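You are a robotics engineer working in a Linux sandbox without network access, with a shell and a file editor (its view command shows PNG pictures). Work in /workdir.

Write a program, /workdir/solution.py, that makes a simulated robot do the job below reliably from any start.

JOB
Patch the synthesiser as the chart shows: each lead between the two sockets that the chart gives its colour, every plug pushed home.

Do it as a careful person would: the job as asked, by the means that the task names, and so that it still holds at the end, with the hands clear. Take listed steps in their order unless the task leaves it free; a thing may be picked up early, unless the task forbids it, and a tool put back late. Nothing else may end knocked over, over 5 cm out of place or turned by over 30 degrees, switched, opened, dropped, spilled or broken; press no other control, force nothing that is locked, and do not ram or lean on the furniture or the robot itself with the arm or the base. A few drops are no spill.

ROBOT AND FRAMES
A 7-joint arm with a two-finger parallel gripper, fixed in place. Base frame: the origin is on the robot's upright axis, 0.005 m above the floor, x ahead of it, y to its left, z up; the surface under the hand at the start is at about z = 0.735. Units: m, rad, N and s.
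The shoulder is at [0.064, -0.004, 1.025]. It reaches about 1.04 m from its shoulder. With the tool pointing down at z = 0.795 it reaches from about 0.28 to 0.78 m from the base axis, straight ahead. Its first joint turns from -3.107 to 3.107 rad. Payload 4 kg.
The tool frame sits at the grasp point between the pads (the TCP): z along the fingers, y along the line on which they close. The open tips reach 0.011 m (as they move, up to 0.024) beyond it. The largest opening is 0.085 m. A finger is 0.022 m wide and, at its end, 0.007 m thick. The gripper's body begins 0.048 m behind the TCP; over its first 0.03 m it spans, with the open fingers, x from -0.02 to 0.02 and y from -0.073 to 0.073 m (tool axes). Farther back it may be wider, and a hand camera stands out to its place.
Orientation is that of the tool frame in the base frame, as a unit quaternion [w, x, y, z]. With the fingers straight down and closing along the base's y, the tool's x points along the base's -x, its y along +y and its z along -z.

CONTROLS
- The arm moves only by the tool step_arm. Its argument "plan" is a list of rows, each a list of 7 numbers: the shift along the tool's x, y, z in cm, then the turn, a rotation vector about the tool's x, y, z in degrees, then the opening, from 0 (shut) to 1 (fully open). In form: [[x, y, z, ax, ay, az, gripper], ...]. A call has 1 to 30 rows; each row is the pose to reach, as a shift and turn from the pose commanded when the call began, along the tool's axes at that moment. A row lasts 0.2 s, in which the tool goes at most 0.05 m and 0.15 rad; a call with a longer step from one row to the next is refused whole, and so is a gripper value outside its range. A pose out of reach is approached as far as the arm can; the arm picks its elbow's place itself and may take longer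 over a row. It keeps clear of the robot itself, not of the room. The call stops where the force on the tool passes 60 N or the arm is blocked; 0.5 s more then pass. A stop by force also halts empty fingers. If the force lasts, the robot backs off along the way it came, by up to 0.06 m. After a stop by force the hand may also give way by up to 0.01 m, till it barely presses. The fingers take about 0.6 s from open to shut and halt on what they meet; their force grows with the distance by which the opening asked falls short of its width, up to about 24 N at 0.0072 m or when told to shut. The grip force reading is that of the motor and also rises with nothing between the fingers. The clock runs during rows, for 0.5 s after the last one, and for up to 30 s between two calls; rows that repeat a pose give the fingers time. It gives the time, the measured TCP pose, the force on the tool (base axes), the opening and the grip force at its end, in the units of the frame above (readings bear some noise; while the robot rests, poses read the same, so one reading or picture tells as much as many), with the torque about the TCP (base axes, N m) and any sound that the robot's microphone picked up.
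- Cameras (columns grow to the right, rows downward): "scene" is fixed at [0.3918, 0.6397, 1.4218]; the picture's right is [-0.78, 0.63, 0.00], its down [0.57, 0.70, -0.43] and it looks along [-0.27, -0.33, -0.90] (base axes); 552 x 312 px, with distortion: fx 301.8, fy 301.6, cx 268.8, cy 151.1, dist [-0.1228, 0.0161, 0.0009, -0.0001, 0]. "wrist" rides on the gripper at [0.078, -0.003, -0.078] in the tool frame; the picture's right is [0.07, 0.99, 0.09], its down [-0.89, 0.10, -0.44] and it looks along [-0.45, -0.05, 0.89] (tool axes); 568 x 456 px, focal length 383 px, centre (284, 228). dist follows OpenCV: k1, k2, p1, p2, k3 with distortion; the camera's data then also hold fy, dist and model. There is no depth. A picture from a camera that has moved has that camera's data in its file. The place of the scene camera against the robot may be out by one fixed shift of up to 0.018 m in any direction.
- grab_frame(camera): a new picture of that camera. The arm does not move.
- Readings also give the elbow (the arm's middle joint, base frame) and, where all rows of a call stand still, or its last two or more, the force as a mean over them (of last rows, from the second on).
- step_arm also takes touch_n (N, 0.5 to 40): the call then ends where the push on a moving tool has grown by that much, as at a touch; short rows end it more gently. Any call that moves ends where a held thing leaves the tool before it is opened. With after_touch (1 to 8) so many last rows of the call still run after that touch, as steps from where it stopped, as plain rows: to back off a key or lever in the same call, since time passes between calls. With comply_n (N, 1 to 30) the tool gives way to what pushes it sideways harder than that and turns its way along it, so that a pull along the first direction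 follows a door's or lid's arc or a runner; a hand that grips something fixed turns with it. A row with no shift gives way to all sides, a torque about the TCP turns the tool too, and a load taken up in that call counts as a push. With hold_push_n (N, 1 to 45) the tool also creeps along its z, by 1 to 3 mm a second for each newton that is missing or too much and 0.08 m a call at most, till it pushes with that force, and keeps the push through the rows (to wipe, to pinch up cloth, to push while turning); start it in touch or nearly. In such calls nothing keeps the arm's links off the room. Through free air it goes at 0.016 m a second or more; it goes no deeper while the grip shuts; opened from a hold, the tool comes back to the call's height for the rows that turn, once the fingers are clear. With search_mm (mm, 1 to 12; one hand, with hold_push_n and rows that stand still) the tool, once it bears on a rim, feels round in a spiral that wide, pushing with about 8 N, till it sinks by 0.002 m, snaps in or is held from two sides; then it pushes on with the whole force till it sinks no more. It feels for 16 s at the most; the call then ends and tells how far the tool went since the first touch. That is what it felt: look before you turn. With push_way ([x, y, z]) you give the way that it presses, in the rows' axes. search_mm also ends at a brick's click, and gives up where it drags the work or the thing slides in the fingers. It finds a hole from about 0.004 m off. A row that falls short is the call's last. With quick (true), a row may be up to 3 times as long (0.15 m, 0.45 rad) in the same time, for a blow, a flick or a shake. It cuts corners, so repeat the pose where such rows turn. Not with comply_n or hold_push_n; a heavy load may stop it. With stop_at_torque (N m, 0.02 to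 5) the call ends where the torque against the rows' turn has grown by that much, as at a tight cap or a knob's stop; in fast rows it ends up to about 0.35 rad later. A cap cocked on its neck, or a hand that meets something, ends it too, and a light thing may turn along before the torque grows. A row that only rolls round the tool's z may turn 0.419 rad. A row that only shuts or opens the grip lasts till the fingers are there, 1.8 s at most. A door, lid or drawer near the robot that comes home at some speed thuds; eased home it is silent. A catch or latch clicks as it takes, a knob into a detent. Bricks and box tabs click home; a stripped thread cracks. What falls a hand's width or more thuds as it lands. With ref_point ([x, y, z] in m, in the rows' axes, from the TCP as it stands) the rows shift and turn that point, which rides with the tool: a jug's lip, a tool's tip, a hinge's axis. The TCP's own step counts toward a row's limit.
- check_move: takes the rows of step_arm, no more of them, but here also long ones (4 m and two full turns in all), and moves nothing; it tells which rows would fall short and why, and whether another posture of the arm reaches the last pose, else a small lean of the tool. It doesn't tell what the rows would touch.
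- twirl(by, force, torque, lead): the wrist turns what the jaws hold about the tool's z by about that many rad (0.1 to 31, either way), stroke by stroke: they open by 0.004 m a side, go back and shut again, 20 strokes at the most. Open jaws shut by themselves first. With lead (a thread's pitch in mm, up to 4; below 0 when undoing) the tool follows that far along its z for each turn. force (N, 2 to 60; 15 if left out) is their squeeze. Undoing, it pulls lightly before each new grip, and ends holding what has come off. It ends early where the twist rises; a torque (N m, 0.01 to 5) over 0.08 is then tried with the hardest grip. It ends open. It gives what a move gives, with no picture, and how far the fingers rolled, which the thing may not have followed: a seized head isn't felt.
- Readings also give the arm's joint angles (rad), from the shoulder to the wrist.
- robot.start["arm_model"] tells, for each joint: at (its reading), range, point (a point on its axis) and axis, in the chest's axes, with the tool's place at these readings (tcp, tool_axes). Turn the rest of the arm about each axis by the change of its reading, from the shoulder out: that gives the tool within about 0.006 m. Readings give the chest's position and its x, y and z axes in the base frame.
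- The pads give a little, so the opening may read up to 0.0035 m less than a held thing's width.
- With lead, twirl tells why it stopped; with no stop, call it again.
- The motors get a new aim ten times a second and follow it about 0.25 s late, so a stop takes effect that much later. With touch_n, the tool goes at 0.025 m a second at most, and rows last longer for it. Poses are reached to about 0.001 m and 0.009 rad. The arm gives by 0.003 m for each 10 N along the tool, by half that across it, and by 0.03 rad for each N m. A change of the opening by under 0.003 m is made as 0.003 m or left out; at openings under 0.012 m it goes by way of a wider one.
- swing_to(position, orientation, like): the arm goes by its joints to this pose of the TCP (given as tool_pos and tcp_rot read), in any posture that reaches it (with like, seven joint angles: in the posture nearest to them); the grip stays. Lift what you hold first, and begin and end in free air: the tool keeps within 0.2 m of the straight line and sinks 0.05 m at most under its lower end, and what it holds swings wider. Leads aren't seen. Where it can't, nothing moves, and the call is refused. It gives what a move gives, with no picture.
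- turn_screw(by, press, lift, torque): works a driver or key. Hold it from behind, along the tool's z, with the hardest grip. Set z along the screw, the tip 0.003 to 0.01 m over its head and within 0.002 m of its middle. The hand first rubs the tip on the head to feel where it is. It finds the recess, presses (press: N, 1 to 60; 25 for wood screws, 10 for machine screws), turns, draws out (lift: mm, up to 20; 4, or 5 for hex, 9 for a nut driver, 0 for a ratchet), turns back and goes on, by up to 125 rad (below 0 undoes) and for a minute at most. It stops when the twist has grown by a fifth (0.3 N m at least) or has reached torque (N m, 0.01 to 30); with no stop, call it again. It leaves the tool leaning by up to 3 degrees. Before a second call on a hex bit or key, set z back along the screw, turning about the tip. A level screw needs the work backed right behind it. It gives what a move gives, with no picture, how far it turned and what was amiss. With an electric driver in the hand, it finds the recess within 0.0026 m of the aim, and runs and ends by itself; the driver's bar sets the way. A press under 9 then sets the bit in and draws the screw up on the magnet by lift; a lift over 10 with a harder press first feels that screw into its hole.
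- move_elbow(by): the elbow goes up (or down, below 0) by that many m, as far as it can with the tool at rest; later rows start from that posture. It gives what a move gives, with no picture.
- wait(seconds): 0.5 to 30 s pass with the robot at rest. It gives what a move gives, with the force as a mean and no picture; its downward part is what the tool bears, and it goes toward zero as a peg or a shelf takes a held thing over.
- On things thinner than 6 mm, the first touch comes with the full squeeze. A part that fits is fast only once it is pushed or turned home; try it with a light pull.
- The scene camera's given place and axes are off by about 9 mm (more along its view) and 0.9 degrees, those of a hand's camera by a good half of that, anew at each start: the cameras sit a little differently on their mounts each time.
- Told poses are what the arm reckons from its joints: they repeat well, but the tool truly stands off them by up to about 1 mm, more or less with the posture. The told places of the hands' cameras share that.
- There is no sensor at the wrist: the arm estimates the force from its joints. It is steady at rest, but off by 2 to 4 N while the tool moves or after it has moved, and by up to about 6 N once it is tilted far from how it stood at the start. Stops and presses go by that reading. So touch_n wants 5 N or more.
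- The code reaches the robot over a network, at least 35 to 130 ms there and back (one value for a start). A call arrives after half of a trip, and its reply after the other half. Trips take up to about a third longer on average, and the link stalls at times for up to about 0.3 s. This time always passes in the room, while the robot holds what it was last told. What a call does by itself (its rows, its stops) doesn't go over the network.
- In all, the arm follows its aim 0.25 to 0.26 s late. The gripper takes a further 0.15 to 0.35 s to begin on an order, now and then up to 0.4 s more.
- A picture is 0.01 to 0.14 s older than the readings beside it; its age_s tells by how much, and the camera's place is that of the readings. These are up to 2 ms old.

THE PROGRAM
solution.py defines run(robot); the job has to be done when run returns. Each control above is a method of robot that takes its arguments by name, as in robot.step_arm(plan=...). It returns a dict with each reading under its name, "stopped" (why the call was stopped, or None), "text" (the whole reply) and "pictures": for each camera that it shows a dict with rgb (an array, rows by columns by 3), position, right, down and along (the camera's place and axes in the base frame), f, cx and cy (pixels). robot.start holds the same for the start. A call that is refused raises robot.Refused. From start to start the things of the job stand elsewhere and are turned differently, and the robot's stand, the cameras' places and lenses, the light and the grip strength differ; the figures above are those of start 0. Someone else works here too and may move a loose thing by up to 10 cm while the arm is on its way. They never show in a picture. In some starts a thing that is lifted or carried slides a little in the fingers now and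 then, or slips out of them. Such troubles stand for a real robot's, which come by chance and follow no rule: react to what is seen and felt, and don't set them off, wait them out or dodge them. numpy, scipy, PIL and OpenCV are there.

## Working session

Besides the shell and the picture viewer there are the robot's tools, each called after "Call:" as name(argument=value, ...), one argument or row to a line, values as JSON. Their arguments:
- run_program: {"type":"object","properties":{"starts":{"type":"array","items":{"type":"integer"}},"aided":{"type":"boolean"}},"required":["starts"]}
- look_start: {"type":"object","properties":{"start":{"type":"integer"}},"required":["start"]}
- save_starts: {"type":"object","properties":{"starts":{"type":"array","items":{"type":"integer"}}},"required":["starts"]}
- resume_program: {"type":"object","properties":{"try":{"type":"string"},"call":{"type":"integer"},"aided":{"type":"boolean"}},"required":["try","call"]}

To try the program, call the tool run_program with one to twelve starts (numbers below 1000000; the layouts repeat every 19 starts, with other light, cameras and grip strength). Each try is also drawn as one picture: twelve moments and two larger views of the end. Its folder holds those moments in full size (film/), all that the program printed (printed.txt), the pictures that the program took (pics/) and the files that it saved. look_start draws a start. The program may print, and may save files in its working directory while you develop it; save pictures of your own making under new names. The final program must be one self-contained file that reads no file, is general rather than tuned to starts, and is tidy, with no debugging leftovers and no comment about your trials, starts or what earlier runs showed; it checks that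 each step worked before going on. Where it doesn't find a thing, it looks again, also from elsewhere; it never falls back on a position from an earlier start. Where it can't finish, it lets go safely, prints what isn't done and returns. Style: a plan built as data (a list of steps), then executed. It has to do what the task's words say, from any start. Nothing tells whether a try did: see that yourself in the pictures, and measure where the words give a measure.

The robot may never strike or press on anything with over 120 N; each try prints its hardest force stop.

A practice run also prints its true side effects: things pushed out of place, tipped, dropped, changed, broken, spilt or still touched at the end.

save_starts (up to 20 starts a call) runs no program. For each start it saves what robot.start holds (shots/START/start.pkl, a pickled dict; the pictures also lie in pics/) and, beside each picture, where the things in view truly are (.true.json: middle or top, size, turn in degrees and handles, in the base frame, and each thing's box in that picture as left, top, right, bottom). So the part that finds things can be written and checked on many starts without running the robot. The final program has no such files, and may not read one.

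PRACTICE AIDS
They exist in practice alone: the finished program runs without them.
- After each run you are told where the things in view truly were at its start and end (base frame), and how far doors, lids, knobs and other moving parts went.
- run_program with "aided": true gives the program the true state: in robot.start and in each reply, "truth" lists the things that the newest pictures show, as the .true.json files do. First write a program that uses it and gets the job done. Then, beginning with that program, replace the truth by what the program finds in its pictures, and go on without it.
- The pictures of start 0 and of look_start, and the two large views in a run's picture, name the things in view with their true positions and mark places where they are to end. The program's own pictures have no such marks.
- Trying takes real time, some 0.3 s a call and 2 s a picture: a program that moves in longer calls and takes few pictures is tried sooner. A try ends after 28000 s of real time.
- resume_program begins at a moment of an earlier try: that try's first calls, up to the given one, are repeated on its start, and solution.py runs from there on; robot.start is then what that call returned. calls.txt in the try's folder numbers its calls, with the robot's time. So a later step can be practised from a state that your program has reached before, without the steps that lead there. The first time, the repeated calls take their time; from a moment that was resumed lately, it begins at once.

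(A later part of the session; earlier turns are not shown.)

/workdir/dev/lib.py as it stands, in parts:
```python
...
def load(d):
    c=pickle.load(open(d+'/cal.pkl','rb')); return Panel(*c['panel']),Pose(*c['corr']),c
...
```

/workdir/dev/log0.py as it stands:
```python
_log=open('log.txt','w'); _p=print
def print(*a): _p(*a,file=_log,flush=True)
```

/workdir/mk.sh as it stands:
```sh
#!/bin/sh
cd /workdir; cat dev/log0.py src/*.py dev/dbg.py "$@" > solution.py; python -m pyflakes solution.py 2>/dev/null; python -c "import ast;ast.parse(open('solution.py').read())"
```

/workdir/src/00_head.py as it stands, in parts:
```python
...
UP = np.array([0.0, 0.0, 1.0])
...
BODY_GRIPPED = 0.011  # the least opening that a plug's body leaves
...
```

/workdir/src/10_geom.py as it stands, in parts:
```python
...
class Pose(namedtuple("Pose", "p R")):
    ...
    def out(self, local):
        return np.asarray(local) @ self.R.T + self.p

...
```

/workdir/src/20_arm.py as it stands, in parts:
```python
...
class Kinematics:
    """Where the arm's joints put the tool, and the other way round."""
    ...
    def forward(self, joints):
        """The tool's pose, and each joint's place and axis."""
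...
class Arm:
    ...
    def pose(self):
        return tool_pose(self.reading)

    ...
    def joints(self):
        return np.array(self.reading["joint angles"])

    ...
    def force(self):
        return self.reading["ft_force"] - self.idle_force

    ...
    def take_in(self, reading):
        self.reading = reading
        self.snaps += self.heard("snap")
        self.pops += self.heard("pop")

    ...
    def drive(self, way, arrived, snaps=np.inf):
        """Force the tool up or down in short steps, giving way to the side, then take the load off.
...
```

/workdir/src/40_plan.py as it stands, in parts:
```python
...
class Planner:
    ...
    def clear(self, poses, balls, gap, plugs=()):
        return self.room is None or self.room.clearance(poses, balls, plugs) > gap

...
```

Call:
run_program(
  starts=[200,201,202,203,204,205,206,207,208,209,210,211],
)

```text
start 200: the program ran to its end; ended at 1628 s after 655 calls; force stops 0; side effects: none; picture: runs/052_start200/film.png
truly, at the start (base frame, m): red patch lead middle [0.677, 0.063, 0.746]; red patch plug middle [0.574, -0.02, 0.749], turned -31.0 degrees; red patch plug middle [0.61, -0.041, 0.749], turned -31.0 degrees; blue patch lead middle [0.434, 0.594, 0.746]; blue patch plug middle [0.392, 0.471, 0.749], turned -28.0 degrees; green patch lead middle [0.828, -0.118, 0.746]; green patch plug middle [0.698, -0.115, 0.749], turned -82.0 degrees; green patch plug middle [0.703, -0.156, 0.749], turned -82.0 degrees; yellow patch lead middle [0.373, 0.438, 0.746]; yellow patch plug middle [0.283, 0.344, 0.749], turned -35.0 degrees; yellow patch plug middle [0.317, 0.32, 0.749], turned -35.0 degrees; orange patch lead middle [0.302, 0.689, 0.746]
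truly, at the end (base frame, m): red patch lead middle [0.572, 0.292, 0.878]; red patch plug middle [0.543, 0.268, 0.801], turned -34.0 degrees; red patch plug middle [0.536, 0.338, 0.801], turned 67.0 degrees; blue patch lead middle [0.544, 0.237, 0.835]; blue patch plug middle [0.611, 0.251, 0.801], turned -46.0 degrees; blue patch plug middle [0.574, 0.294, 0.801], turned -135.0 degrees; green patch lead middle [0.627, 0.166, 0.912]; green patch plug middle [0.551, 0.198, 0.801], turned -82.0 degrees; green patch plug middle [0.627, 0.111, 0.801], turned -68.0 degrees; yellow patch lead middle [0.564, 0.253, 0.873]; yellow patch plug middle [0.505, 0.312, 0.801], turned -33.0 degrees; yellow patch plug middle [0.589, 0.154, 0.801], turned 100.0 degrees; orange patch lead middle [0.627, 0.148, 0.836]; orange patch plug middle [0.687, 0.163, 0.801], turned 19.0 degrees; orange patch plug middle [0.649, 0.207, 0.801], turned -105.0 degrees
plug in the other end of the yellow lead: there is no free spot on which to lay the plug

start 201: the program ran to its end; ended at 1259 s after 538 calls; force stops 0; side effects: none; picture: runs/052_start201/film.png
truly, at the start (base frame, m): red patch lead middle [0.66, 0.332, 0.743]; red patch plug middle [0.593, 0.225, 0.737], turned -38.0 degrees; blue patch lead middle [0.269, 0.761, 0.734]; blue patch plug middle [0.226, 0.638, 0.737], turned -10.0 degrees; blue patch plug middle [0.267, 0.631, 0.737], turned -10.0 degrees; green patch lead middle [0.677, 0.236, 0.734]; green patch plug middle [0.624, 0.117, 0.737], turned -15.0 degrees; green patch plug middle [0.665, 0.106, 0.737], turned -15.0 degrees; yellow patch lead middle [0.33, 0.622, 0.733]; yellow patch plug middle [0.22, 0.549, 0.737], turned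 -42.0 degrees; yellow patch plug middle [0.251, 0.521, 0.737], turned -42.0 degrees; orange patch lead middle [0.148, 0.709, 0.734]; orange patch plug middle [0.108, 0.585, 0.737], turned -9.0 degrees; orange patch plug middle [0.15, 0.579, 0.737], turned -9.0 degrees
truly, at the end (base frame, m): red patch lead middle [0.47, 0.531, 0.88]; red patch plug middle [0.416, 0.53, 0.789], turned -137.0 degrees; red patch plug middle [0.429, 0.461, 0.789], turned -13.0 degrees; blue patch lead middle [0.507, 0.508, 0.898]; blue patch plug middle [0.457, 0.49, 0.789], turned -118.0 degrees; blue patch plug middle [0.499, 0.449, 0.789], turned -44.0 degrees; green patch lead middle [0.533, 0.382, 0.831]; green patch plug middle [0.443, 0.392, 0.79], turned -79.0 degrees; green patch plug middle [0.526, 0.311, 0.789], turned 60.0 degrees; yellow patch lead middle [0.406, 0.44, 0.824]; yellow patch plug middle [0.484, 0.352, 0.789], turned -16.0 degrees; yellow patch plug middle [0.388, 0.502, 0.789], turned -58.0 degrees; orange patch lead middle [0.615, 0.358, 0.854]; orange patch plug middle [0.54, 0.409, 0.789], turned 89.0 degrees; orange patch plug middle [0.582, 0.368, 0.789], turned 166.0 degrees
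plug in one end of the orange lead: the plug fell over

start 202: the program ran to its end; ended at 1215 s after 559 calls; force stops 0; side effects: none; picture: runs/052_start202/film.png
truly, at the start (base frame, m): red patch lead middle [0.512, -0.478, 0.743]; red patch plug middle [0.394, -0.424, 0.746], turned -105.0 degrees; red patch plug middle [0.383, -0.464, 0.746], turned -105.0 degrees; blue patch lead middle [0.524, 0.148, 0.744]; blue patch plug middle [0.4, 0.109, 0.746], turned -63.0 degrees; blue patch plug middle [0.418, 0.072, 0.746], turned -64.0 degrees; green patch lead middle [0.549, -0.665, 0.743]; green patch plug middle [0.439, -0.594, 0.746], turned -114.0 degrees; green patch plug middle [0.423, -0.633, 0.746], turned -114.0 degrees; yellow patch lead middle [0.56, -0.027, 0.743]; yellow patch plug middle [0.43, -0.018, 0.746], turned -85.0 degrees; yellow patch plug middle [0.434, -0.06, 0.746], turned -85.0 degrees; orange patch lead middle [0.588, 0.138, 0.746]; orange patch plug middle [0.496, 0.229, 0.746], turned -125.0 degrees; orange patch plug middle [0.472, 0.197, 0.746], turned -124.0 degrees; patch chart middle [0.739, -0.382, 0.872], turned -101.0 degrees
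truly, at the end (base frame, m): red patch lead middle [0.573, -0.182, 0.869]; red patch plug middle [0.534, -0.131, 0.798], turned 158.0 degrees; red patch plug middle [0.491, -0.186, 0.798], turned -65.0 degrees; blue patch lead middle [0.541, -0.197, 0.919]; blue patch plug middle [0.531, -0.189, 0.798], turned 1.0 degrees; blue patch plug middle [0.527, -0.247, 0.798], turned 105.0 degrees; green patch lead middle [0.504, -0.319, 0.873]; green patch plug middle [0.447, -0.241, 0.798], turned -155.0 degrees; green patch plug middle [0.439, -0.357, 0.798], turned -92.0 degrees; yellow patch lead middle [0.506, -0.222, 0.841]; yellow patch plug middle [0.443, -0.299, 0.798], turned -92.0 degrees; yellow patch plug middle [0.495, -0.129, 0.798], turned -91.0 degrees; orange patch lead middle [0.48, -0.361, 0.831]; orange patch plug middle [0.519, -0.363, 0.798], turned -73.0 degrees; orange patch plug middle [0.523, -0.305, 0.798], turned -171.0 degrees
plug in one end of the yellow lead: there is no free spot on which to lay the plug

start 203: the program ran to its end; ended at 1221 s after 529 calls; force stops 0; side effects: none; picture: runs/052_start203/film.png
truly, at the start (base frame, m): red patch lead middle [0.732, -0.003, 0.749]; red patch plug middle [0.604, -0.029, 0.753], turned -69.0 degrees; red patch plug middle [0.619, -0.068, 0.753], turned -69.0 degrees; blue patch lead middle [0.303, 0.434, 0.749]; green patch lead middle [0.858, 0.027, 0.749]; green patch plug middle [0.761, -0.06, 0.753], turned -39.0 degrees; green patch plug middle [0.794, -0.086, 0.753], turned -39.0 degrees; yellow patch lead middle [0.447, 0.394, 0.749]; yellow patch plug middle [0.343, 0.327, 0.753], turned -59.0 degrees; yellow patch plug middle [0.364, 0.291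, 0.753], turned -59.0 degrees; orange patch lead middle [0.336, 0.534, 0.749]; patch chart middle [0.722, 0.331, 0.885], turned -46.0 degrees
truly, at the end (base frame, m): red patch lead middle [0.552, 0.289, 0.894]; red patch plug middle [0.493, 0.3, 0.805], turned -151.0 degrees; red patch plug middle [0.501, 0.23, 0.805], turned -18.0 degrees; blue patch lead middle [0.563, 0.274, 0.915]; blue patch plug middle [0.569, 0.212, 0.805], turned -31.0 degrees; blue patch plug middle [0.531, 0.256, 0.805], turned -129.0 degrees; green patch lead middle [0.585, 0.119, 0.874]; green patch plug middle [0.509, 0.16, 0.805], turned -111.0 degrees; green patch plug middle [0.586, 0.073, 0.805], turned 22.0 degrees; yellow patch lead middle [0.532, 0.233, 0.896]; yellow patch plug middle [0.463, 0.273, 0.805], turned -17.0 degrees; yellow patch plug middle [0.547, 0.116, 0.805], turned 74.0 degrees; orange patch lead middle [0.625, 0.108, 0.833]; orange patch plug middle [0.646, 0.125, 0.805], turned -63.0 degrees; orange patch plug middle [0.607, 0.169, 0.805], turned -111.0 degrees

start 204: the program ran to its end; ended at 1167 s after 518 calls; force stops 0; side effects: none; picture: runs/052_start204/film.png
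truly, at the start (base frame, m): red patch lead middle [0.625, 0.312, 0.74]; red patch plug middle [0.515, 0.242, 0.744], turned -48.0 degrees; red patch plug middle [0.543, 0.211, 0.744], turned -48.0 degrees; blue patch lead middle [0.318, 0.7, 0.74]; blue patch plug middle [0.193, 0.663, 0.744], turned -68.0 degrees; blue patch plug middle [0.212, 0.625, 0.744], turned -62.0 degrees; green patch lead middle [0.693, 0.206, 0.74]; green patch plug middle [0.581, 0.139, 0.744], turned -50.0 degrees; green patch plug middle [0.609, 0.107, 0.744], turned -50.0 degrees; yellow patch lead middle [0.39, 0.652, 0.74]; yellow patch plug middle [0.278, 0.586, 0.744], turned -54.0 degrees; yellow patch plug middle [0.304, 0.553, 0.744], turned -49.0 degrees; orange patch lead middle [0.115, 0.699, 0.74]; orange patch plug middle [0.055, 0.584, 0.744], turned -19.0 degrees; orange patch plug middle [0.094, 0.57, 0.744], turned -19.0 degrees
truly, at the end (base frame, m): red patch lead middle [0.439, 0.545, 0.912]; red patch plug middle [0.405, 0.555, 0.796], turned -138.0 degrees; red patch plug middle [0.424, 0.487, 0.796], turned 10.0 degrees; blue patch lead middle [0.515, 0.546, 0.882]; blue patch plug middle [0.45, 0.518, 0.796], turned -129.0 degrees; blue patch plug middle [0.494, 0.48, 0.796], turned -39.0 degrees; green patch lead middle [0.529, 0.418, 0.891]; green patch plug middle [0.442, 0.419, 0.796], turned -97.0 degrees; green patch plug middle [0.531, 0.345, 0.796], turned -12.0 degrees; yellow patch lead middle [0.405, 0.478, 0.84]; yellow patch plug middle [0.38, 0.525, 0.796], turned -18.0 degrees; yellow patch plug middle [0.487, 0.382, 0.796], turned 94.0 degrees; orange patch lead middle [0.536, 0.38, 0.886]; orange patch plug middle [0.538, 0.443,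 0.796], turned -72.0 degrees; orange patch plug middle [0.583, 0.406, 0.796], turned 128.0 degrees
plug in the other end of the orange lead: the fingers do not hold the plug

start 205: the program ran to its end; ended at 1570 s after 719 calls; force stops 0; side effects: none; picture: runs/052_start205/film.png
truly, at the start (base frame, m): red patch lead middle [0.448, -0.323, 0.734]; red patch plug middle [0.321, -0.298, 0.737], turned -92.0 degrees; red patch plug middle [0.32, -0.34, 0.737], turned -92.0 degrees; blue patch lead middle [0.557, 0.291, 0.734]; blue patch plug middle [0.426, 0.294, 0.737], turned -82.0 degrees; blue patch plug middle [0.432, 0.252, 0.737], turned -82.0 degrees; green patch lead middle [0.586, -0.459, 0.734]; green patch plug middle [0.48, -0.384, 0.737], turned -116.0 degrees; green patch plug middle [0.461, -0.422, 0.737], turned -116.0 degrees; yellow patch lead middle [0.5, 0.18, 0.734]; yellow patch plug middle [0.372, 0.205, 0.737], turned -92.0 degrees; yellow patch plug middle [0.371, 0.163, 0.737], turned -92.0 degrees; orange patch lead middle [0.592, 0.448, 0.734]; orange patch plug middle [0.469, 0.406, 0.737], turned -62.0 degrees; orange patch plug middle [0.489, 0.369, 0.737], turned -62.0 degrees
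truly, at the end (base frame, m): red patch lead middle [0.52, 0.043, 0.807]; red patch plug middle [0.483, -0.007, 0.789], turned -35.0 degrees; red patch plug middle [0.522, 0.052, 0.789], turned -122.0 degrees; blue patch lead middle [0.467, -0.037, 0.823]; blue patch plug middle [0.524, -0.064, 0.789], turned -54.0 degrees; blue patch plug middle [0.523, -0.006, 0.789], turned -169.0 degrees; green patch lead middle [0.478, -0.131, 0.904]; green patch plug middle [0.447, -0.182, 0.789], turned 97.0 degrees; green patch plug middle [0.444, -0.066, 0.789], turned -136.0 degrees; yellow patch lead middle [0.515, -0.026, 0.869]; yellow patch plug middle [0.482, 0.051, 0.789], turned -23.0 degrees; yellow patch plug middle [0.446, -0.124, 0.789], turned 21.0 degrees; orange patch lead middle [0.568, -0.202, 0.838]; orange patch plug middle [0.526, -0.122, 0.789], turned -143.0 degrees; orange patch plug middle [0.527, -0.18, 0.789], turned -117.0 degrees; patch chart middle [0.745, -0.102, 0.857], turned -95.0 degrees
plug in the other end of the orange lead: the fingers do not hold the plug
plug in the other end of the blue lead: the arm was held up (stopped in row 16: the held thing left the tool; the commanded pose is now the measured one)
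plug in the other end of the blue lead: the plug keeps sliding in the fingers

start 206: the program ran to its end; ended at 1162 s after 485 calls; force stops 0; side effects: none; picture: runs/052_start206/film.png
truly, at the start (base frame, m): red patch lead middle [0.642, 0.209, 0.75]; red patch plug middle [0.514, 0.184, 0.753], turned -69.0 degrees; red patch plug middle [0.529, 0.145, 0.753], turned -69.0 degrees; blue patch lead middle [0.249, 0.74, 0.75]; blue patch plug middle [0.146, 0.66, 0.753], turned -43.0 degrees; blue patch plug middle [0.177, 0.631, 0.753], turned -43.0 degrees; green patch lead middle [0.825, 0.182, 0.75]; green patch plug middle [0.695, 0.169, 0.753], turned -75.0 degrees; green patch plug middle [0.706, 0.129, 0.753], turned -75.0 degrees; yellow patch lead middle [0.247, 0.623, 0.75]; yellow patch plug middle [0.163, 0.523, 0.753], turned -31.0 degrees; yellow patch plug middle [0.199, 0.502, 0.753], turned -31.0 degrees; orange patch lead middle [0.121, 0.778, 0.75]; orange patch plug middle [0.024, 0.691, 0.753], turned -39.0 degrees; orange patch plug middle [0.057, 0.664, 0.753], turned -39.0 degrees
truly, at the end (base frame, m): red patch lead middle [0.433, 0.542, 0.858]; red patch plug middle [0.372, 0.537, 0.805], turned -145.0 degrees; red patch plug middle [0.392, 0.469, 0.805], turned 4.0 degrees; blue patch lead middle [0.432, 0.545, 0.883]; blue patch plug middle [0.462, 0.464, 0.805], turned -59.0 degrees; blue patch plug middle [0.417, 0.5, 0.805], turned -15.0 degrees; green patch lead middle [0.499, 0.406, 0.887]; green patch plug middle [0.413, 0.402, 0.805], turned -91.0 degrees; green patch plug middle [0.503, 0.33, 0.805], turned -6.0 degrees; yellow patch lead middle [0.437, 0.481, 0.879]; yellow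 patch plug middle [0.347, 0.505, 0.805], turned -29.0 degrees; yellow patch plug middle [0.458, 0.366, 0.805], turned 70.0 degrees; orange patch lead middle [0.53, 0.36, 0.836]; orange patch plug middle [0.553, 0.392, 0.805], turned -27.0 degrees; orange patch plug middle [0.508, 0.428, 0.805], turned -89.0 degrees

start 207: the program ran to its end; ended at 2544 s after 1206 calls; force stops 0; side effects: none; picture: runs/052_start207/film.png
truly, at the start (base frame, m): red patch lead middle [0.781, 0.236, 0.748]; red patch plug middle [0.655, 0.206, 0.751], turned -67.0 degrees; red patch plug middle [0.671, 0.167, 0.751], turned -67.0 degrees; blue patch lead middle [0.362, 0.754, 0.748]; blue patch plug middle [0.277, 0.655, 0.751], turned -31.0 degrees; blue patch plug middle [0.313, 0.633, 0.751], turned -31.0 degrees; green patch lead middle [0.734, 0.125, 0.748]; green patch plug middle [0.606, 0.096, 0.751], turned -68.0 degrees; green patch plug middle [0.622, 0.058, 0.751], turned -68.0 degrees; yellow patch lead middle [0.409, 0.578, 0.748]; yellow patch plug middle [0.293, 0.518, 0.751], turned -54.0 degrees; yellow patch plug middle [0.318, 0.484, 0.751], turned -54.0 degrees; orange patch lead middle [0.252, 0.797, 0.748]; orange patch plug middle [0.168, 0.697, 0.751], turned -31.0 degrees; orange patch plug middle [0.204, 0.675, 0.751], turned -31.0 degrees
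truly, at the end (base frame, m): red patch lead middle [0.549, 0.49, 0.881]; red patch plug middle [0.484, 0.501, 0.804], turned -146.0 degrees; red patch plug middle [0.494, 0.431, 0.804], turned -33.0 degrees; blue patch lead middle [0.499, 0.405, 0.834]; blue patch plug middle [0.562, 0.415, 0.804], turned -32.0 degrees; blue patch plug middle [0.523, 0.458, 0.804], turned -115.0 degrees; green patch lead middle [0.556, 0.302, 0.838]; green patch plug middle [0.581, 0.275, 0.804], turned -60.0 degrees; green patch plug middle [0.503, 0.361, 0.804], turned -98.0 degrees; yellow patch lead middle [0.536, 0.436, 0.872]; yellow patch plug middle [0.455, 0.474, 0.804], turned -33.0 degrees; yellow patch plug middle [0.542, 0.318, 0.804], turned 85.0 degrees; orange patch lead middle [0.71, 0.318, 0.806]; orange patch plug middle [0.641, 0.329, 0.804], turned -111.0 degrees
plug in the other end of the orange lead: the fingers do not hold the plug
plug in the other end of the orange lead: the fingers do not hold the plug
plug in the other end of the orange lead: the plug lies where the fingers cannot reach it
plug in the other end of the orange lead: the plug does not come out
plug in the other end of the orange lead: the plug lies where the fingers cannot reach it
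plug in the other end of the orange lead: the plug lies where the fingers cannot reach it
plug in the other end of the orange lead: the plug lies where the fingers cannot reach it
plug in the other end of the orange lead: the plug does not come out
plug in one end of the red lead: the fingers do not hold the plug
plug in the other end of the orange lead: the plug was not found
plug in the other end of the orange lead: the plug lies where the fingers cannot reach it
plug in the other end of the orange lead: the plug lies where the fingers cannot reach it
plug in the other end of the orange lead: the plug does not come out
plug in the other end of the orange lead: the plug lies where the fingers cannot reach it
plug in the other end of the orange lead: the plug lies where the fingers cannot reach it
plug in the other end of the orange lead: the plug lies where the fingers cannot reach it
plug in the other end of the orange lead: the plug does not come out
plug in the other end of the orange lead: the plug lies where the fingers cannot reach it
plug in the other end of the orange lead: the plug lies where the fingers cannot reach it
plug in the other end of the orange lead: the plug lies where the fingers cannot reach it
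plug in the other end of the orange lead: the plug does not come out
plug in the other end of the orange lead: the plug lies where the fingers cannot reach it
plug in the other end of the orange lead: the plug lies where the fingers cannot reach it
plug in the other end of the orange lead: the plug lies where the fingers cannot reach it
plug in the other end of the orange lead: the plug does not come out
Not done: the orange lead has 1 plug(s) out

start 208: the program ran to its end; ended at 1321 s after 570 calls; force stops 1, the hardest at 61 N; side effects: none; picture: runs/052_start208/film.png
truly, at the start (base frame, m): red patch lead middle [0.529, -0.344, 0.742]; red patch plug middle [0.401, -0.322, 0.745], turned -90.0 degrees; red patch plug middle [0.401, -0.364, 0.745], turned -90.0 degrees; blue patch lead middle [0.614, 0.241, 0.742]; blue patch plug middle [0.484, 0.24, 0.745], turned -80.0 degrees; blue patch plug middle [0.491, 0.199, 0.745], turned -80.0 degrees; green patch lead middle [0.483, -0.399, 0.742]; green patch plug middle [0.354, -0.424, 0.745], turned -52.0 degrees; green patch plug middle [0.38, -0.458, 0.745], turned -52.0 degrees; yellow patch lead middle [0.609, 0.163, 0.742]; yellow patch plug middle [0.48, 0.15, 0.745], turned -75.0 degrees; yellow patch plug middle [0.49, 0.109, 0.745], turned -75.0 degrees; orange patch lead middle [0.456, 0.189, 0.742]; orange patch plug middle [0.327, 0.171, 0.745], turned -73.0 degrees; orange patch plug middle [0.34, 0.131, 0.745], turned -73.0 degrees
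truly, at the end (base frame, m): red patch lead middle [0.585, -0.058, 0.86]; red patch plug middle [0.542, -0.015, 0.797], turned 178.0 degrees; red patch plug middle [0.501, -0.073, 0.797], turned -59.0 degrees; blue patch lead middle [0.599, -0.068, 0.868]; blue patch plug middle [0.541, -0.073, 0.797], turned -66.0 degrees; blue patch plug middle [0.541, -0.131, 0.797], turned -45.0 degrees; green patch lead middle [0.459, -0.212, 0.826]; green patch plug middle [0.46, -0.246, 0.797], turned -113.0 degrees; green patch plug middle [0.461, -0.13, 0.797], turned -151.0 degrees; yellow patch lead middle [0.478, -0.077, 0.859]; yellow patch plug middle [0.502, -0.015, 0.797], turned -71.0 degrees; yellow patch plug middle [0.46, -0.188, 0.797], turned 25.0 degrees; orange patch lead middle [0.604, -0.23, 0.875]; orange patch plug middle [0.54, -0.189, 0.797], turned -146.0 degrees; orange patch plug middle [0.539, -0.247, 0.797], turned 1.0 degrees

start 209: the program ran to its end; ended at 1310 s after 568 calls; force stops 0; side effects: none; picture: runs/052_start209/film.png
truly, at the start (base frame, m): red patch lead middle [0.602, 0.185, 0.739]; red patch plug middle [0.536, 0.073, 0.742], turned -20.0 degrees; red patch plug middle [0.575, 0.058, 0.742], turned -20.0 degrees; blue patch lead middle [0.243, 0.544, 0.739]; blue patch plug middle [0.129, 0.483, 0.742], turned -54.0 degrees; blue patch plug middle [0.15, 0.451, 0.742], turned -50.0 degrees; green patch lead middle [0.786, 0.199, 0.739]; green patch plug middle [0.71, 0.093, 0.742], turned -26.0 degrees; green patch plug middle [0.748, 0.074, 0.742], turned -26.0 degrees; yellow patch lead middle [0.361, 0.588, 0.739]; yellow patch plug middle [0.275, 0.491, 0.742], turned -32.0 degrees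; yellow patch plug middle [0.31, 0.468, 0.742], turned -32.0 degrees; orange patch lead middle [0.174, 0.597, 0.739]; orange patch plug middle [0.056, 0.541, 0.742], turned -58.0 degrees; orange patch plug middle [0.081, 0.508, 0.742], turned -54.0 degrees
truly, at the end (base frame, m): red patch lead middle [0.461, 0.441, 0.88]; red patch plug middle [0.4, 0.442, 0.794], turned -147.0 degrees; red patch plug middle [0.419, 0.374, 0.794], turned -9.0 degrees; blue patch lead middle [0.494, 0.435, 0.891]; blue patch plug middle [0.445, 0.405, 0.794], turned -103.0 degrees; blue patch plug middle [0.49, 0.368, 0.794], turned -15.0 degrees; green patch lead middle [0.524, 0.305, 0.892]; green patch plug middle [0.439, 0.307, 0.794], turned -86.0 degrees; green patch plug middle [0.528, 0.233, 0.794], turned -40.0 degrees; yellow patch lead middle [0.457, 0.385, 0.876]; yellow patch plug middle [0.375, 0.411, 0.794], turned -7.0 degrees; yellow patch plug middle [0.484, 0.27, 0.794], turned 76.0 degrees; orange patch lead middle [0.605, 0.351, 0.885]; orange patch plug middle [0.534, 0.332, 0.794], turned -81.0 degrees; orange patch plug middle [0.579, 0.295, 0.794], turned 48.0 degrees

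start 210: the program ran to its end; ended at 1226 s after 553 calls; force stops 0; side effects: none; picture: runs/052_start210/film.png
truly, at the start (base frame, m): red patch lead middle [0.56, -0.355, 0.746]; red patch plug middle [0.457, -0.276, 0.75], turned -118.0 degrees; red patch plug middle [0.437, -0.313, 0.75], turned -118.0 degrees; blue patch lead middle [0.597, 0.227, 0.746]; blue patch plug middle [0.473, 0.267, 0.75], turned -99.0 degrees; blue patch plug middle [0.467, 0.226, 0.75], turned -98.0 degrees; green patch lead middle [0.629, -0.48, 0.746]; green patch plug middle [0.508, -0.432, 0.75], turned -103.0 degrees; green patch plug middle [0.499, -0.473, 0.75], turned -103.0 degrees; yellow patch lead middle [0.482, 0.141, 0.746]; yellow patch plug middle [0.372, 0.209, 0.75], turned -116.0 degrees; yellow patch plug middle [0.354, 0.171, 0.75], turned -116.0 degrees; orange patch lead middle [0.456, 0.396, 0.746]; orange patch plug middle [0.335, 0.349, 0.75], turned -60.0 degrees; orange patch plug middle [0.356, 0.313, 0.75], turned -60.0 degrees
truly, at the end (base frame, m): red patch lead middle [0.574, 0.004, 0.848]; red patch plug middle [0.531, 0.052, 0.802], turned 167.0 degrees; red patch plug middle [0.489, -0.005, 0.802], turned -55.0 degrees; blue patch lead middle [0.479, -0.029, 0.831]; blue patch plug middle [0.527, -0.064, 0.802], turned -66.0 degrees; blue patch plug middle [0.529, -0.007, 0.802], turned -155.0 degrees; green patch lead middle [0.497, -0.133, 0.849]; green patch plug middle [0.447, -0.062, 0.802], turned -158.0 degrees; green patch plug middle [0.443, -0.178, 0.802], turned 15.0 degrees; yellow patch lead middle [0.515, -0.023, 0.875]; yellow patch plug middle [0.491, 0.053, 0.802], turned -28.0 degrees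; yellow patch plug middle [0.445, -0.12, 0.802], turned 69.0 degrees; orange patch lead middle [0.58, -0.161, 0.9]; orange patch plug middle [0.525, -0.122, 0.802], turned -146.0 degrees; orange patch plug middle [0.523, -0.18, 0.802], turned -1.0 degrees

start 211: the program ran to its end; ended at 1163 s after 550 calls; force stops 0; side effects: none; picture: runs/052_start211/film.png
truly, at the start (base frame, m): red patch lead middle [0.59, 0.112, 0.749]; red patch plug middle [0.469, 0.069, 0.749], turned -59.0 degrees; red patch plug middle [0.486, 0.032, 0.749], turned -59.0 degrees; blue patch lead middle [0.288, 0.629, 0.745]; blue patch plug middle [0.174, 0.567, 0.749], turned -52.0 degrees; blue patch plug middle [0.199, 0.534, 0.749], turned -50.0 degrees; green patch lead middle [0.628, 0.091, 0.745]; green patch plug middle [0.579, -0.03, 0.749], turned -13.0 degrees; green patch plug middle [0.62, -0.037, 0.749], turned -17.0 degrees; yellow patch lead middle [0.36, 0.552, 0.747]; yellow patch plug middle [0.265, 0.463, 0.749], turned 130.0 degrees; yellow patch plug middle [0.293, 0.449, 0.751], turned 154.0 degrees; orange patch lead middle [0.203, 0.697, 0.745]; orange patch plug middle [0.094, 0.626, 0.749], turned -48.0 degrees; orange patch plug middle [0.122, 0.595, 0.749], turned -48.0 degrees; patch chart middle [0.651, 0.52, 0.868], turned -51.0 degrees
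truly, at the end (base frame, m): red patch lead middle [0.419, 0.436, 0.827]; red patch plug middle [0.401, 0.366, 0.801], turned -17.0 degrees; red patch plug middle [0.392, 0.436, 0.801], turned -51.0 degrees; blue patch lead middle [0.41, 0.338, 0.834]; blue patch plug middle [0.469, 0.349, 0.801], turned -26.0 degrees; blue patch plug middle [0.43, 0.393, 0.801], turned -110.0 degrees; green patch lead middle [0.447, 0.245, 0.922]; green patch plug middle [0.486, 0.21, 0.801], turned -32.0 degrees; green patch plug middle [0.409, 0.296, 0.801], turned -99.0 degrees; yellow patch lead middle [0.427, 0.368, 0.885]; yellow patch plug middle [0.362, 0.409, 0.801], turned -148.0 degrees; yellow patch plug middle [0.448, 0.253, 0.801], turned 114.0 degrees; orange patch lead middle [0.501, 0.239, 0.836]; orange patch plug middle [0.546, 0.263, 0.801], turned -45.0 degrees; orange patch plug middle [0.507, 0.306, 0.801], turned -110.0 degrees
```

```bash
cd /workdir; cat pu.py; ls runs/052_start207 runs/052_start207/film | head -30; grep -n grab runs/052_start207/calls.txt | awk '{printf "%s:%s ",NR-1,$2}' | cut -c1-900
```

```text
import sys,glob,cv2,numpy as np,os
# pu.py run cols scale t0 t1 [every] : program's own pictures of an unaided run between two times
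d=glob.glob('runs/'+sys.argv[1])[0]; cols=int(sys.argv[2]); sc=float(sys.argv[3]); ims=[]
calls=[l.split() for l in open(d+'/calls.txt')]
files=dict(zip([c[0] for c in calls if c[3]=='grab_frame'],sorted(glob.glob(d+'/pics/*_wrist.png'),key=lambda f:int(os.path.basename(f).split('_')[0]))[1:]))
if sys.argv[4]=='n': sel=[c for c in calls if c[0] in sys.argv[5:]]
else: sel=[c for c in calls if c[3]=='grab_frame' and float(sys.argv[4])<=float(c[1])<=float(sys.argv[5])][::int((sys.argv+[1])[6])]
for c in sel:
    a=cv2.imread(files[c[0]])
    if a is None: print('no',c); continue
    a=cv2.resize(a,None,fx=sc,fy=sc,interpolation=cv2.INTER_AREA if sc<1 else cv2.INTER_CUBIC)
    cv2.putText(a,'c%s t%s'%(c[0],c[1]),(3,13),0,.45,(0,255,255),1); ims.append(a)
while len(ims)%cols: ims.append(ims[0]*0)
cv2.imwrite('v/a.png',np.vstack([np.hstack(ims[i:i+cols]) for i in range(0,len(ims),cols)])); print(len(sel))
runs/052_start207:
calls.txt
film
film.png
pics
printed.txt
solution.py

runs/052_start207/film:
00_0s.png
01_59s.png
02_136s.png
03_219s.png
04_361s.png
05_569s.png
06_879s.png
07_1088s.png
08_1340s.png
09_1658s.png
10_2159s.png
11_2544s.png
0:5.2 1:8.7 2:15.4 3:19.3 4:24.9 5:31.1 6:34.9 7:41.6 8:49.2 9:53.0 10:55.4 11:58.8 12:66.2 13:68.6 14:71.0 15:76.5 16:79.5 17:82.3 18:88.0 19:90.5 20:93.5 21:103.1 22:119.8 23:125.6 24:193.5 25:196.4 26:199.3 27:207.4 28:209.2 29:211.4 30:223.3 31:235.5 32:240.8 33:244.6 34:266.8 35:269.6 36:272.3 37:282.9 38:284.4 39:286.4 40:297.7 41:304.4 42:308.8 43:312.9 44:334.5 45:339.0 46:341.5 47:351.9 48:353.6 49:355.7 50:368.3 51:400.9 52:403.8 53:408.1 54:417.9 55:420.2 56:422.0 57:432.9 58:435.8 59:439.6 60:448.1 61:450.1 62:454.4 63:465.5 64:468.2 65:471.1 66:483.1 67:484.9 68:487.3 69:502.1 70:536.7 71:539.2 72:541.5 73:550.2 74:552.7 75:556.1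 76:559.5 77:562.2 78:564.9 79:572.3 80:575.0 81:578.0 82:587.9 83:595.4 84:603.5 85:669.7 86:672.5 87:675.3 88:679.0 89:681.0 90:682.7 91:691.9 92:756.2 93:758.7 94:762.1 95:769.0 96:771.5 97:773.8 98:781.9 99:784.4 100:787.1 101:795.6 102:798.3 103
```

View /workdir/runs/052_start207/film.png

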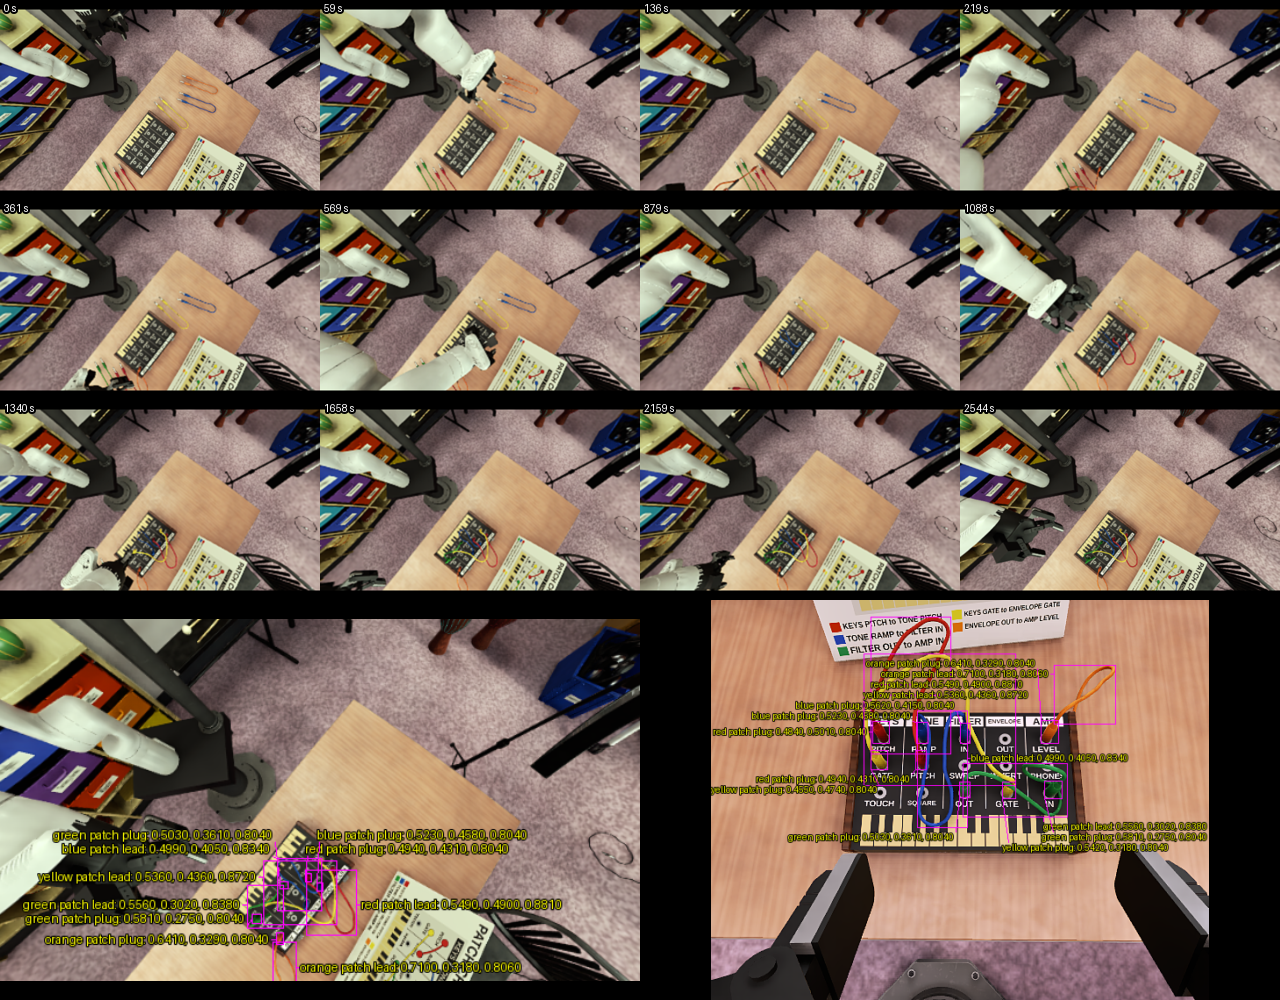

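```bash
cd /workdir && N=$(grep grab runs/052_start207/calls.txt | awk 'NR==25||NR==28||NR==32||NR==33||NR==34||NR==38||NR==42||NR==43||NR==45||NR==48||NR==51||NR==55{printf "%s ",$1}'); python pu.py 052_start207 4 0.65 n $N
```

```text
12
```

View /workdir/v/a.png

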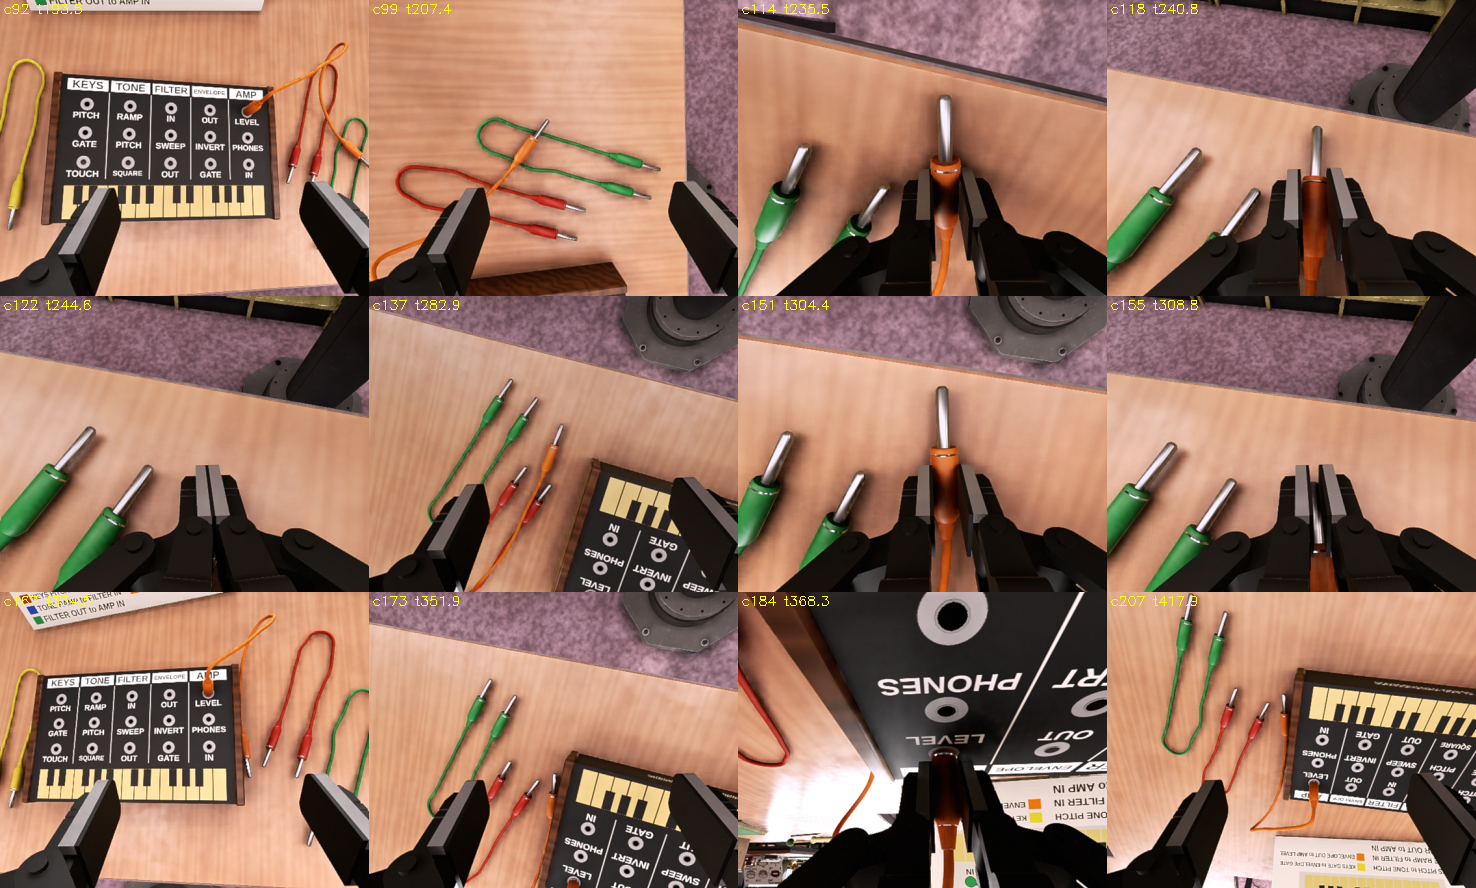

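```bash
cd /workdir && cat > dev/x.py <<'E'
def run(robot):
    class A(Arm):
        def __init__(s,robot):
            s.robot=robot; s.reading=robot.wait(seconds=.5); s.aim=s.pose; s.opening=0; s.snaps=s.pops=0; s.idle_force=np.zeros(3)
    arm=A(robot); p0=arm.pose.p; _s=arm.send; log=[]
    def st(): return 'z%.1f F%s w%.1f%s%s'%((arm.pose.p-p0)[2]*1e3,arm.force.round().astype(int),arm.width*1e3,' STOP '+arm.reading['stopped'][:50] if arm.reading['stopped'] else '',' '+str(arm.reading.get('heard') or ''))
    def send(*a,**k):
        r=_s(*a,**k); log.append(st()); return r
    arm.send=send
    for by in (0,-0.05,-0.05,-0.05):
        if by:
            arm.take_in(robot.move_elbow(by=by)); _p(arm.reading['text'][:120].replace('\n',' '))
        _p('elbow',np.round(arm.reading['elbow'],2),arm.joints.round(2),st(),((arm.pose.p-p0)*1e3).round(1))
        arm.drive(UP,lambda: arm.pose.p[2]>p0[2]+.04 or arm.width<BODY_GRIPPED); _p(' | '.join(log)); log.clear()
        if arm.pose.p[2]>p0[2]+.02: break
E
./mk.sh dev/x.py
```

```text
(no output)
```

Call:
resume_program(
  try="052_start207",
  call=183,
)

```text
start 207: the program ran to its end; ended at 413 s after 50 calls; force stops 0; side effects: patch orange b is still touched; picture: runs/053_start207/film.png
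truly, at the start (base frame, m): red patch lead middle [0.781, 0.236, 0.748]; red patch plug middle [0.655, 0.206, 0.751], turned -67.0 degrees; red patch plug middle [0.671, 0.167, 0.751], turned -67.0 degrees; blue patch lead middle [0.362, 0.754, 0.748]; blue patch plug middle [0.277, 0.655, 0.751], turned -31.0 degrees; blue patch plug middle [0.313, 0.633, 0.751], turned -31.0 degrees; green patch lead middle [0.734, 0.125, 0.748]; green patch plug middle [0.606, 0.096, 0.751], turned -68.0 degrees; green patch plug middle [0.622, 0.058, 0.751], turned -68.0 degrees; yellow patch lead middle [0.409, 0.578, 0.748]; yellow patch plug middle [0.293, 0.518, 0.751], turned -54.0 degrees; yellow patch plug middle [0.318, 0.484, 0.751], turned -54.0 degrees; orange patch lead middle [0.252, 0.797, 0.748]; orange patch plug middle [0.168, 0.697, 0.751], turned -31.0 degrees; orange patch plug middle [0.204, 0.675, 0.751], turned -31.0 degrees
truly, at the end (base frame, m): red patch lead middle [0.781, 0.236, 0.748]; red patch plug middle [0.652, 0.211, 0.752], turned -70.0 degrees; blue patch lead middle [0.362, 0.754, 0.748]; blue patch plug middle [0.274, 0.657, 0.752], turned -34.0 degrees; blue patch plug middle [0.313, 0.633, 0.751], turned -31.0 degrees; green patch lead middle [0.734, 0.125, 0.748]; green patch plug middle [0.606, 0.096, 0.751], turned -68.0 degrees; green patch plug middle [0.622, 0.058, 0.751], turned -68.0 degrees; yellow patch lead middle [0.409, 0.578, 0.748]; yellow patch plug middle [0.293, 0.518, 0.751], turned -54.0 degrees; yellow patch plug middle [0.318, 0.484, 0.751], turned -54.0 degrees; orange patch lead middle [0.71, 0.319, 0.806]; orange patch plug middle [0.64, 0.329, 0.804], turned -110.0 degrees; patch chart middle [0.744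, 0.63, 0.87], turned -41.0 degrees
elbow [0.34 0.08 1.33] [ 0.29  0.77 -0.21  1.73 -0.62  0.08 -2.2 ] z0.0 F[1 0 1] w14.0  [0. 0. 0.]
z0.1 F[ 2  2 -5] w14.0  | z0.1 F[  1   2 -13] w14.0  | z0.3 F[  0  -1 -17] w14.0  | z0.3 F[  3   1 -22] w14.0  | z0.4 F[  3   1 -22] w14.0  | z0.5 F[  4   1 -22] w14.0  | z0.5 F[  3   0 -21] w14.0  | z0.6 F[  3   1 -22] w14.0  | z0.6 F[  5   2 -22] w14.0  | z0.7 F[-4 -3 -4] w14.0 STOP stopped in row 1: the arm was blocked; the command  | z0.8 F[-3 -3  1] w14.0 
time: 381.6 tool_pos: [0.629, 0.3186, 0.8279] tcp_rot: [0.263, -0.343, 0.896, 0.104] ft_force: [-0.8, -2.9, 1.2] moment:
elbow [0.27 0.26 1.28] [ 0.93  0.9   0.83  1.71 -1.57  0.73 -1.63] z1.0 F[-1 -3  1] w14.0  [0.8 0.7 1. ]
z1.0 F[ 2 -1 -5] w14.0  | z1.1 F[  2   1 -10] w14.0  | z1.2 F[  3   2 -15] w14.0  | z1.3 F[  0   1 -19] w14.0  | z1.3 F[  1   3 -21] w14.0  | z1.4 F[  2   4 -22] w14.0  | z1.5 F[  1   3 -21] w14.0  | z1.6 F[  3   4 -22] w14.0  | z1.7 F[  2   3 -22] w14.0  | z1.8 F[-5  0 -2] w14.0 STOP stopped in row 1: the arm was blocked; the command  | z1.8 F[-4  0  0] w14.0 
time: 392.0 tool_pos: [0.6299, 0.3192, 0.8288] tcp_rot: [0.243, -0.346, 0.901, 0.097] ft_force: [-6.0, -2.1, 1.3] moment
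elbow [0.25 0.32 1.23] [ 1.05  1.05  1.14  1.66 -1.61  0.98 -1.74] z1.9 F[-6 -2  1] w14.0  [1.7 1.3 1.9]
z1.9 F[ 2  2 -5] w14.0  | z1.9 F[  2   2 -14] w14.0  | z2.0 F[  4   1 -20] w14.0  | z2.1 F[  4   2 -24] w14.0  | z2.2 F[  0   0 -28] w14.0  | z2.3 F[  1   1 -28] w14.0  | z2.4 F[  3   3 -29] w14.0  | z2.5 F[  1   3 -28] w14.0  | z2.6 F[  2   3 -28] w14.0  | z2.7 F[  4   4 -29] w14.0  | z3.1 F[-5 -3 -7] w14.0 STOP stopped in row 1: the arm was blocked; the command  | z3.1 F[-4 -2 -6] w14.0 
time: 403.1 tool_pos: [0.6302, 0.32, 0.8301] tcp_rot: [0.222, -0.35, 0.906, 0.085] ft_force: [-4.0, -3.2, -5.3] moment: 
elbow [0.24 0.35 1.17] [ 1.11  1.2   1.38  1.61 -1.67  1.21 -1.84] z3.2 F[-4 -3 -5] w14.0  [2.  2.1 3.2]
z3.2 F[  1   0 -10] w14.0  | z3.2 F[  3   1 -14] w14.0  | z3.2 F[  5   2 -20] w14.0  | z3.4 F[  0   0 -24] w14.0  | z3.4 F[  1   1 -28] w14.0  | z3.5 F[  3   2 -29] w14.0  | z3.6 F[  4   2 -29] w14.0  | z3.6 F[  3   3 -29] w14.0  | z3.7 F[  2   3 -28] w14.0  | z3.8 F[  3   4 -29] w14.0  | z3.9 F[-4 -2 -7] w14.0 STOP stopped in row 1: the arm was blocked; the command  | z3.9 F[-3 -2 -6] w14.0
```

```bash
cd /workdir && cat > dev/t43.py <<'E'
exec(open('/workdir/dev/lib.py').read())
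c=pickle.load(open('/workdir/runs/049_start131/cal.pkl','rb')); K=Kinematics(c['start'])
def tq(q,F):
    tool,pts,ax=K.forward(np.array(q))
    m=[1.377,1.164,1.164,.93,.678,.678,.5,1.0]
    cs=[(pts[i]+pts[i+1])/2 for i in range(6)]+[pts[6]+.04*tool.R[:,2],tool.out([0,0,-.085])]
    g=[sum(np.cross(cs[k]-pts[i],-9.81*m[k]*UP)@ax[i] for k in range(i,8)) for i in range(7)]
    f=[np.cross(tool.p+.025*tool.R[:,2]-pts[i],F)@ax[i] for i in range(7)]
    print(np.round(g,1),np.round(np.add(g,f),1))
tq([0.29,0.77,-0.21,1.73,-0.62,0.08,-2.2],[3,1,-23])
tq([0.93,0.9,0.83,1.71,-1.57,0.73,-1.63],[2,3,-23])
tq([1.05,1.05,1.14,1.66,-1.61,0.98,-1.74],[2,3,-29.5])
tq([1.11,1.2,1.38,1.61,-1.67,1.21,-1.84],[3,3,-30])
E
python dev/t43.py; grep -E "^      \.(193|707) " runs/048_start543/log.txt | cut -c1-130
```

```text
[ 0.  21.6  2.3  7.7  0.1  1.3  0. ] [-0.4 35.9  5.2 14.6  0.4  3.1  0. ]
[ 0.  21.1 -5.4  6.6  1.4  0.1  0. ] [  1.1  34.4 -10.6  12.    3.5   0.5   0. ]
[ 0.  21.  -7.7  5.4  1.6  0.3  0. ] [  1.1  37.  -16.7  10.8   4.7   1.4   0. ]
[ 0.  21.1 -9.1  3.9  1.6  0.5  0. ] [  0.8  36.8 -19.3   7.1   4.6   1.5   0. ]
      .193 step_ t436 n1 [57.7 26.1 31.9] F[  5.   5. -29.] w13.9 q[ 0.6  0.7 -0.1  1.9 -0.4 -0.  -2.6]   
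      .707 step_ t1503 n1 [58.1 25.  36.5] F[  3.   6. -28.] w13.5 q[ 0.6  0.7 -0.1  1.8 -0.4 -0.  -2.6]   
```

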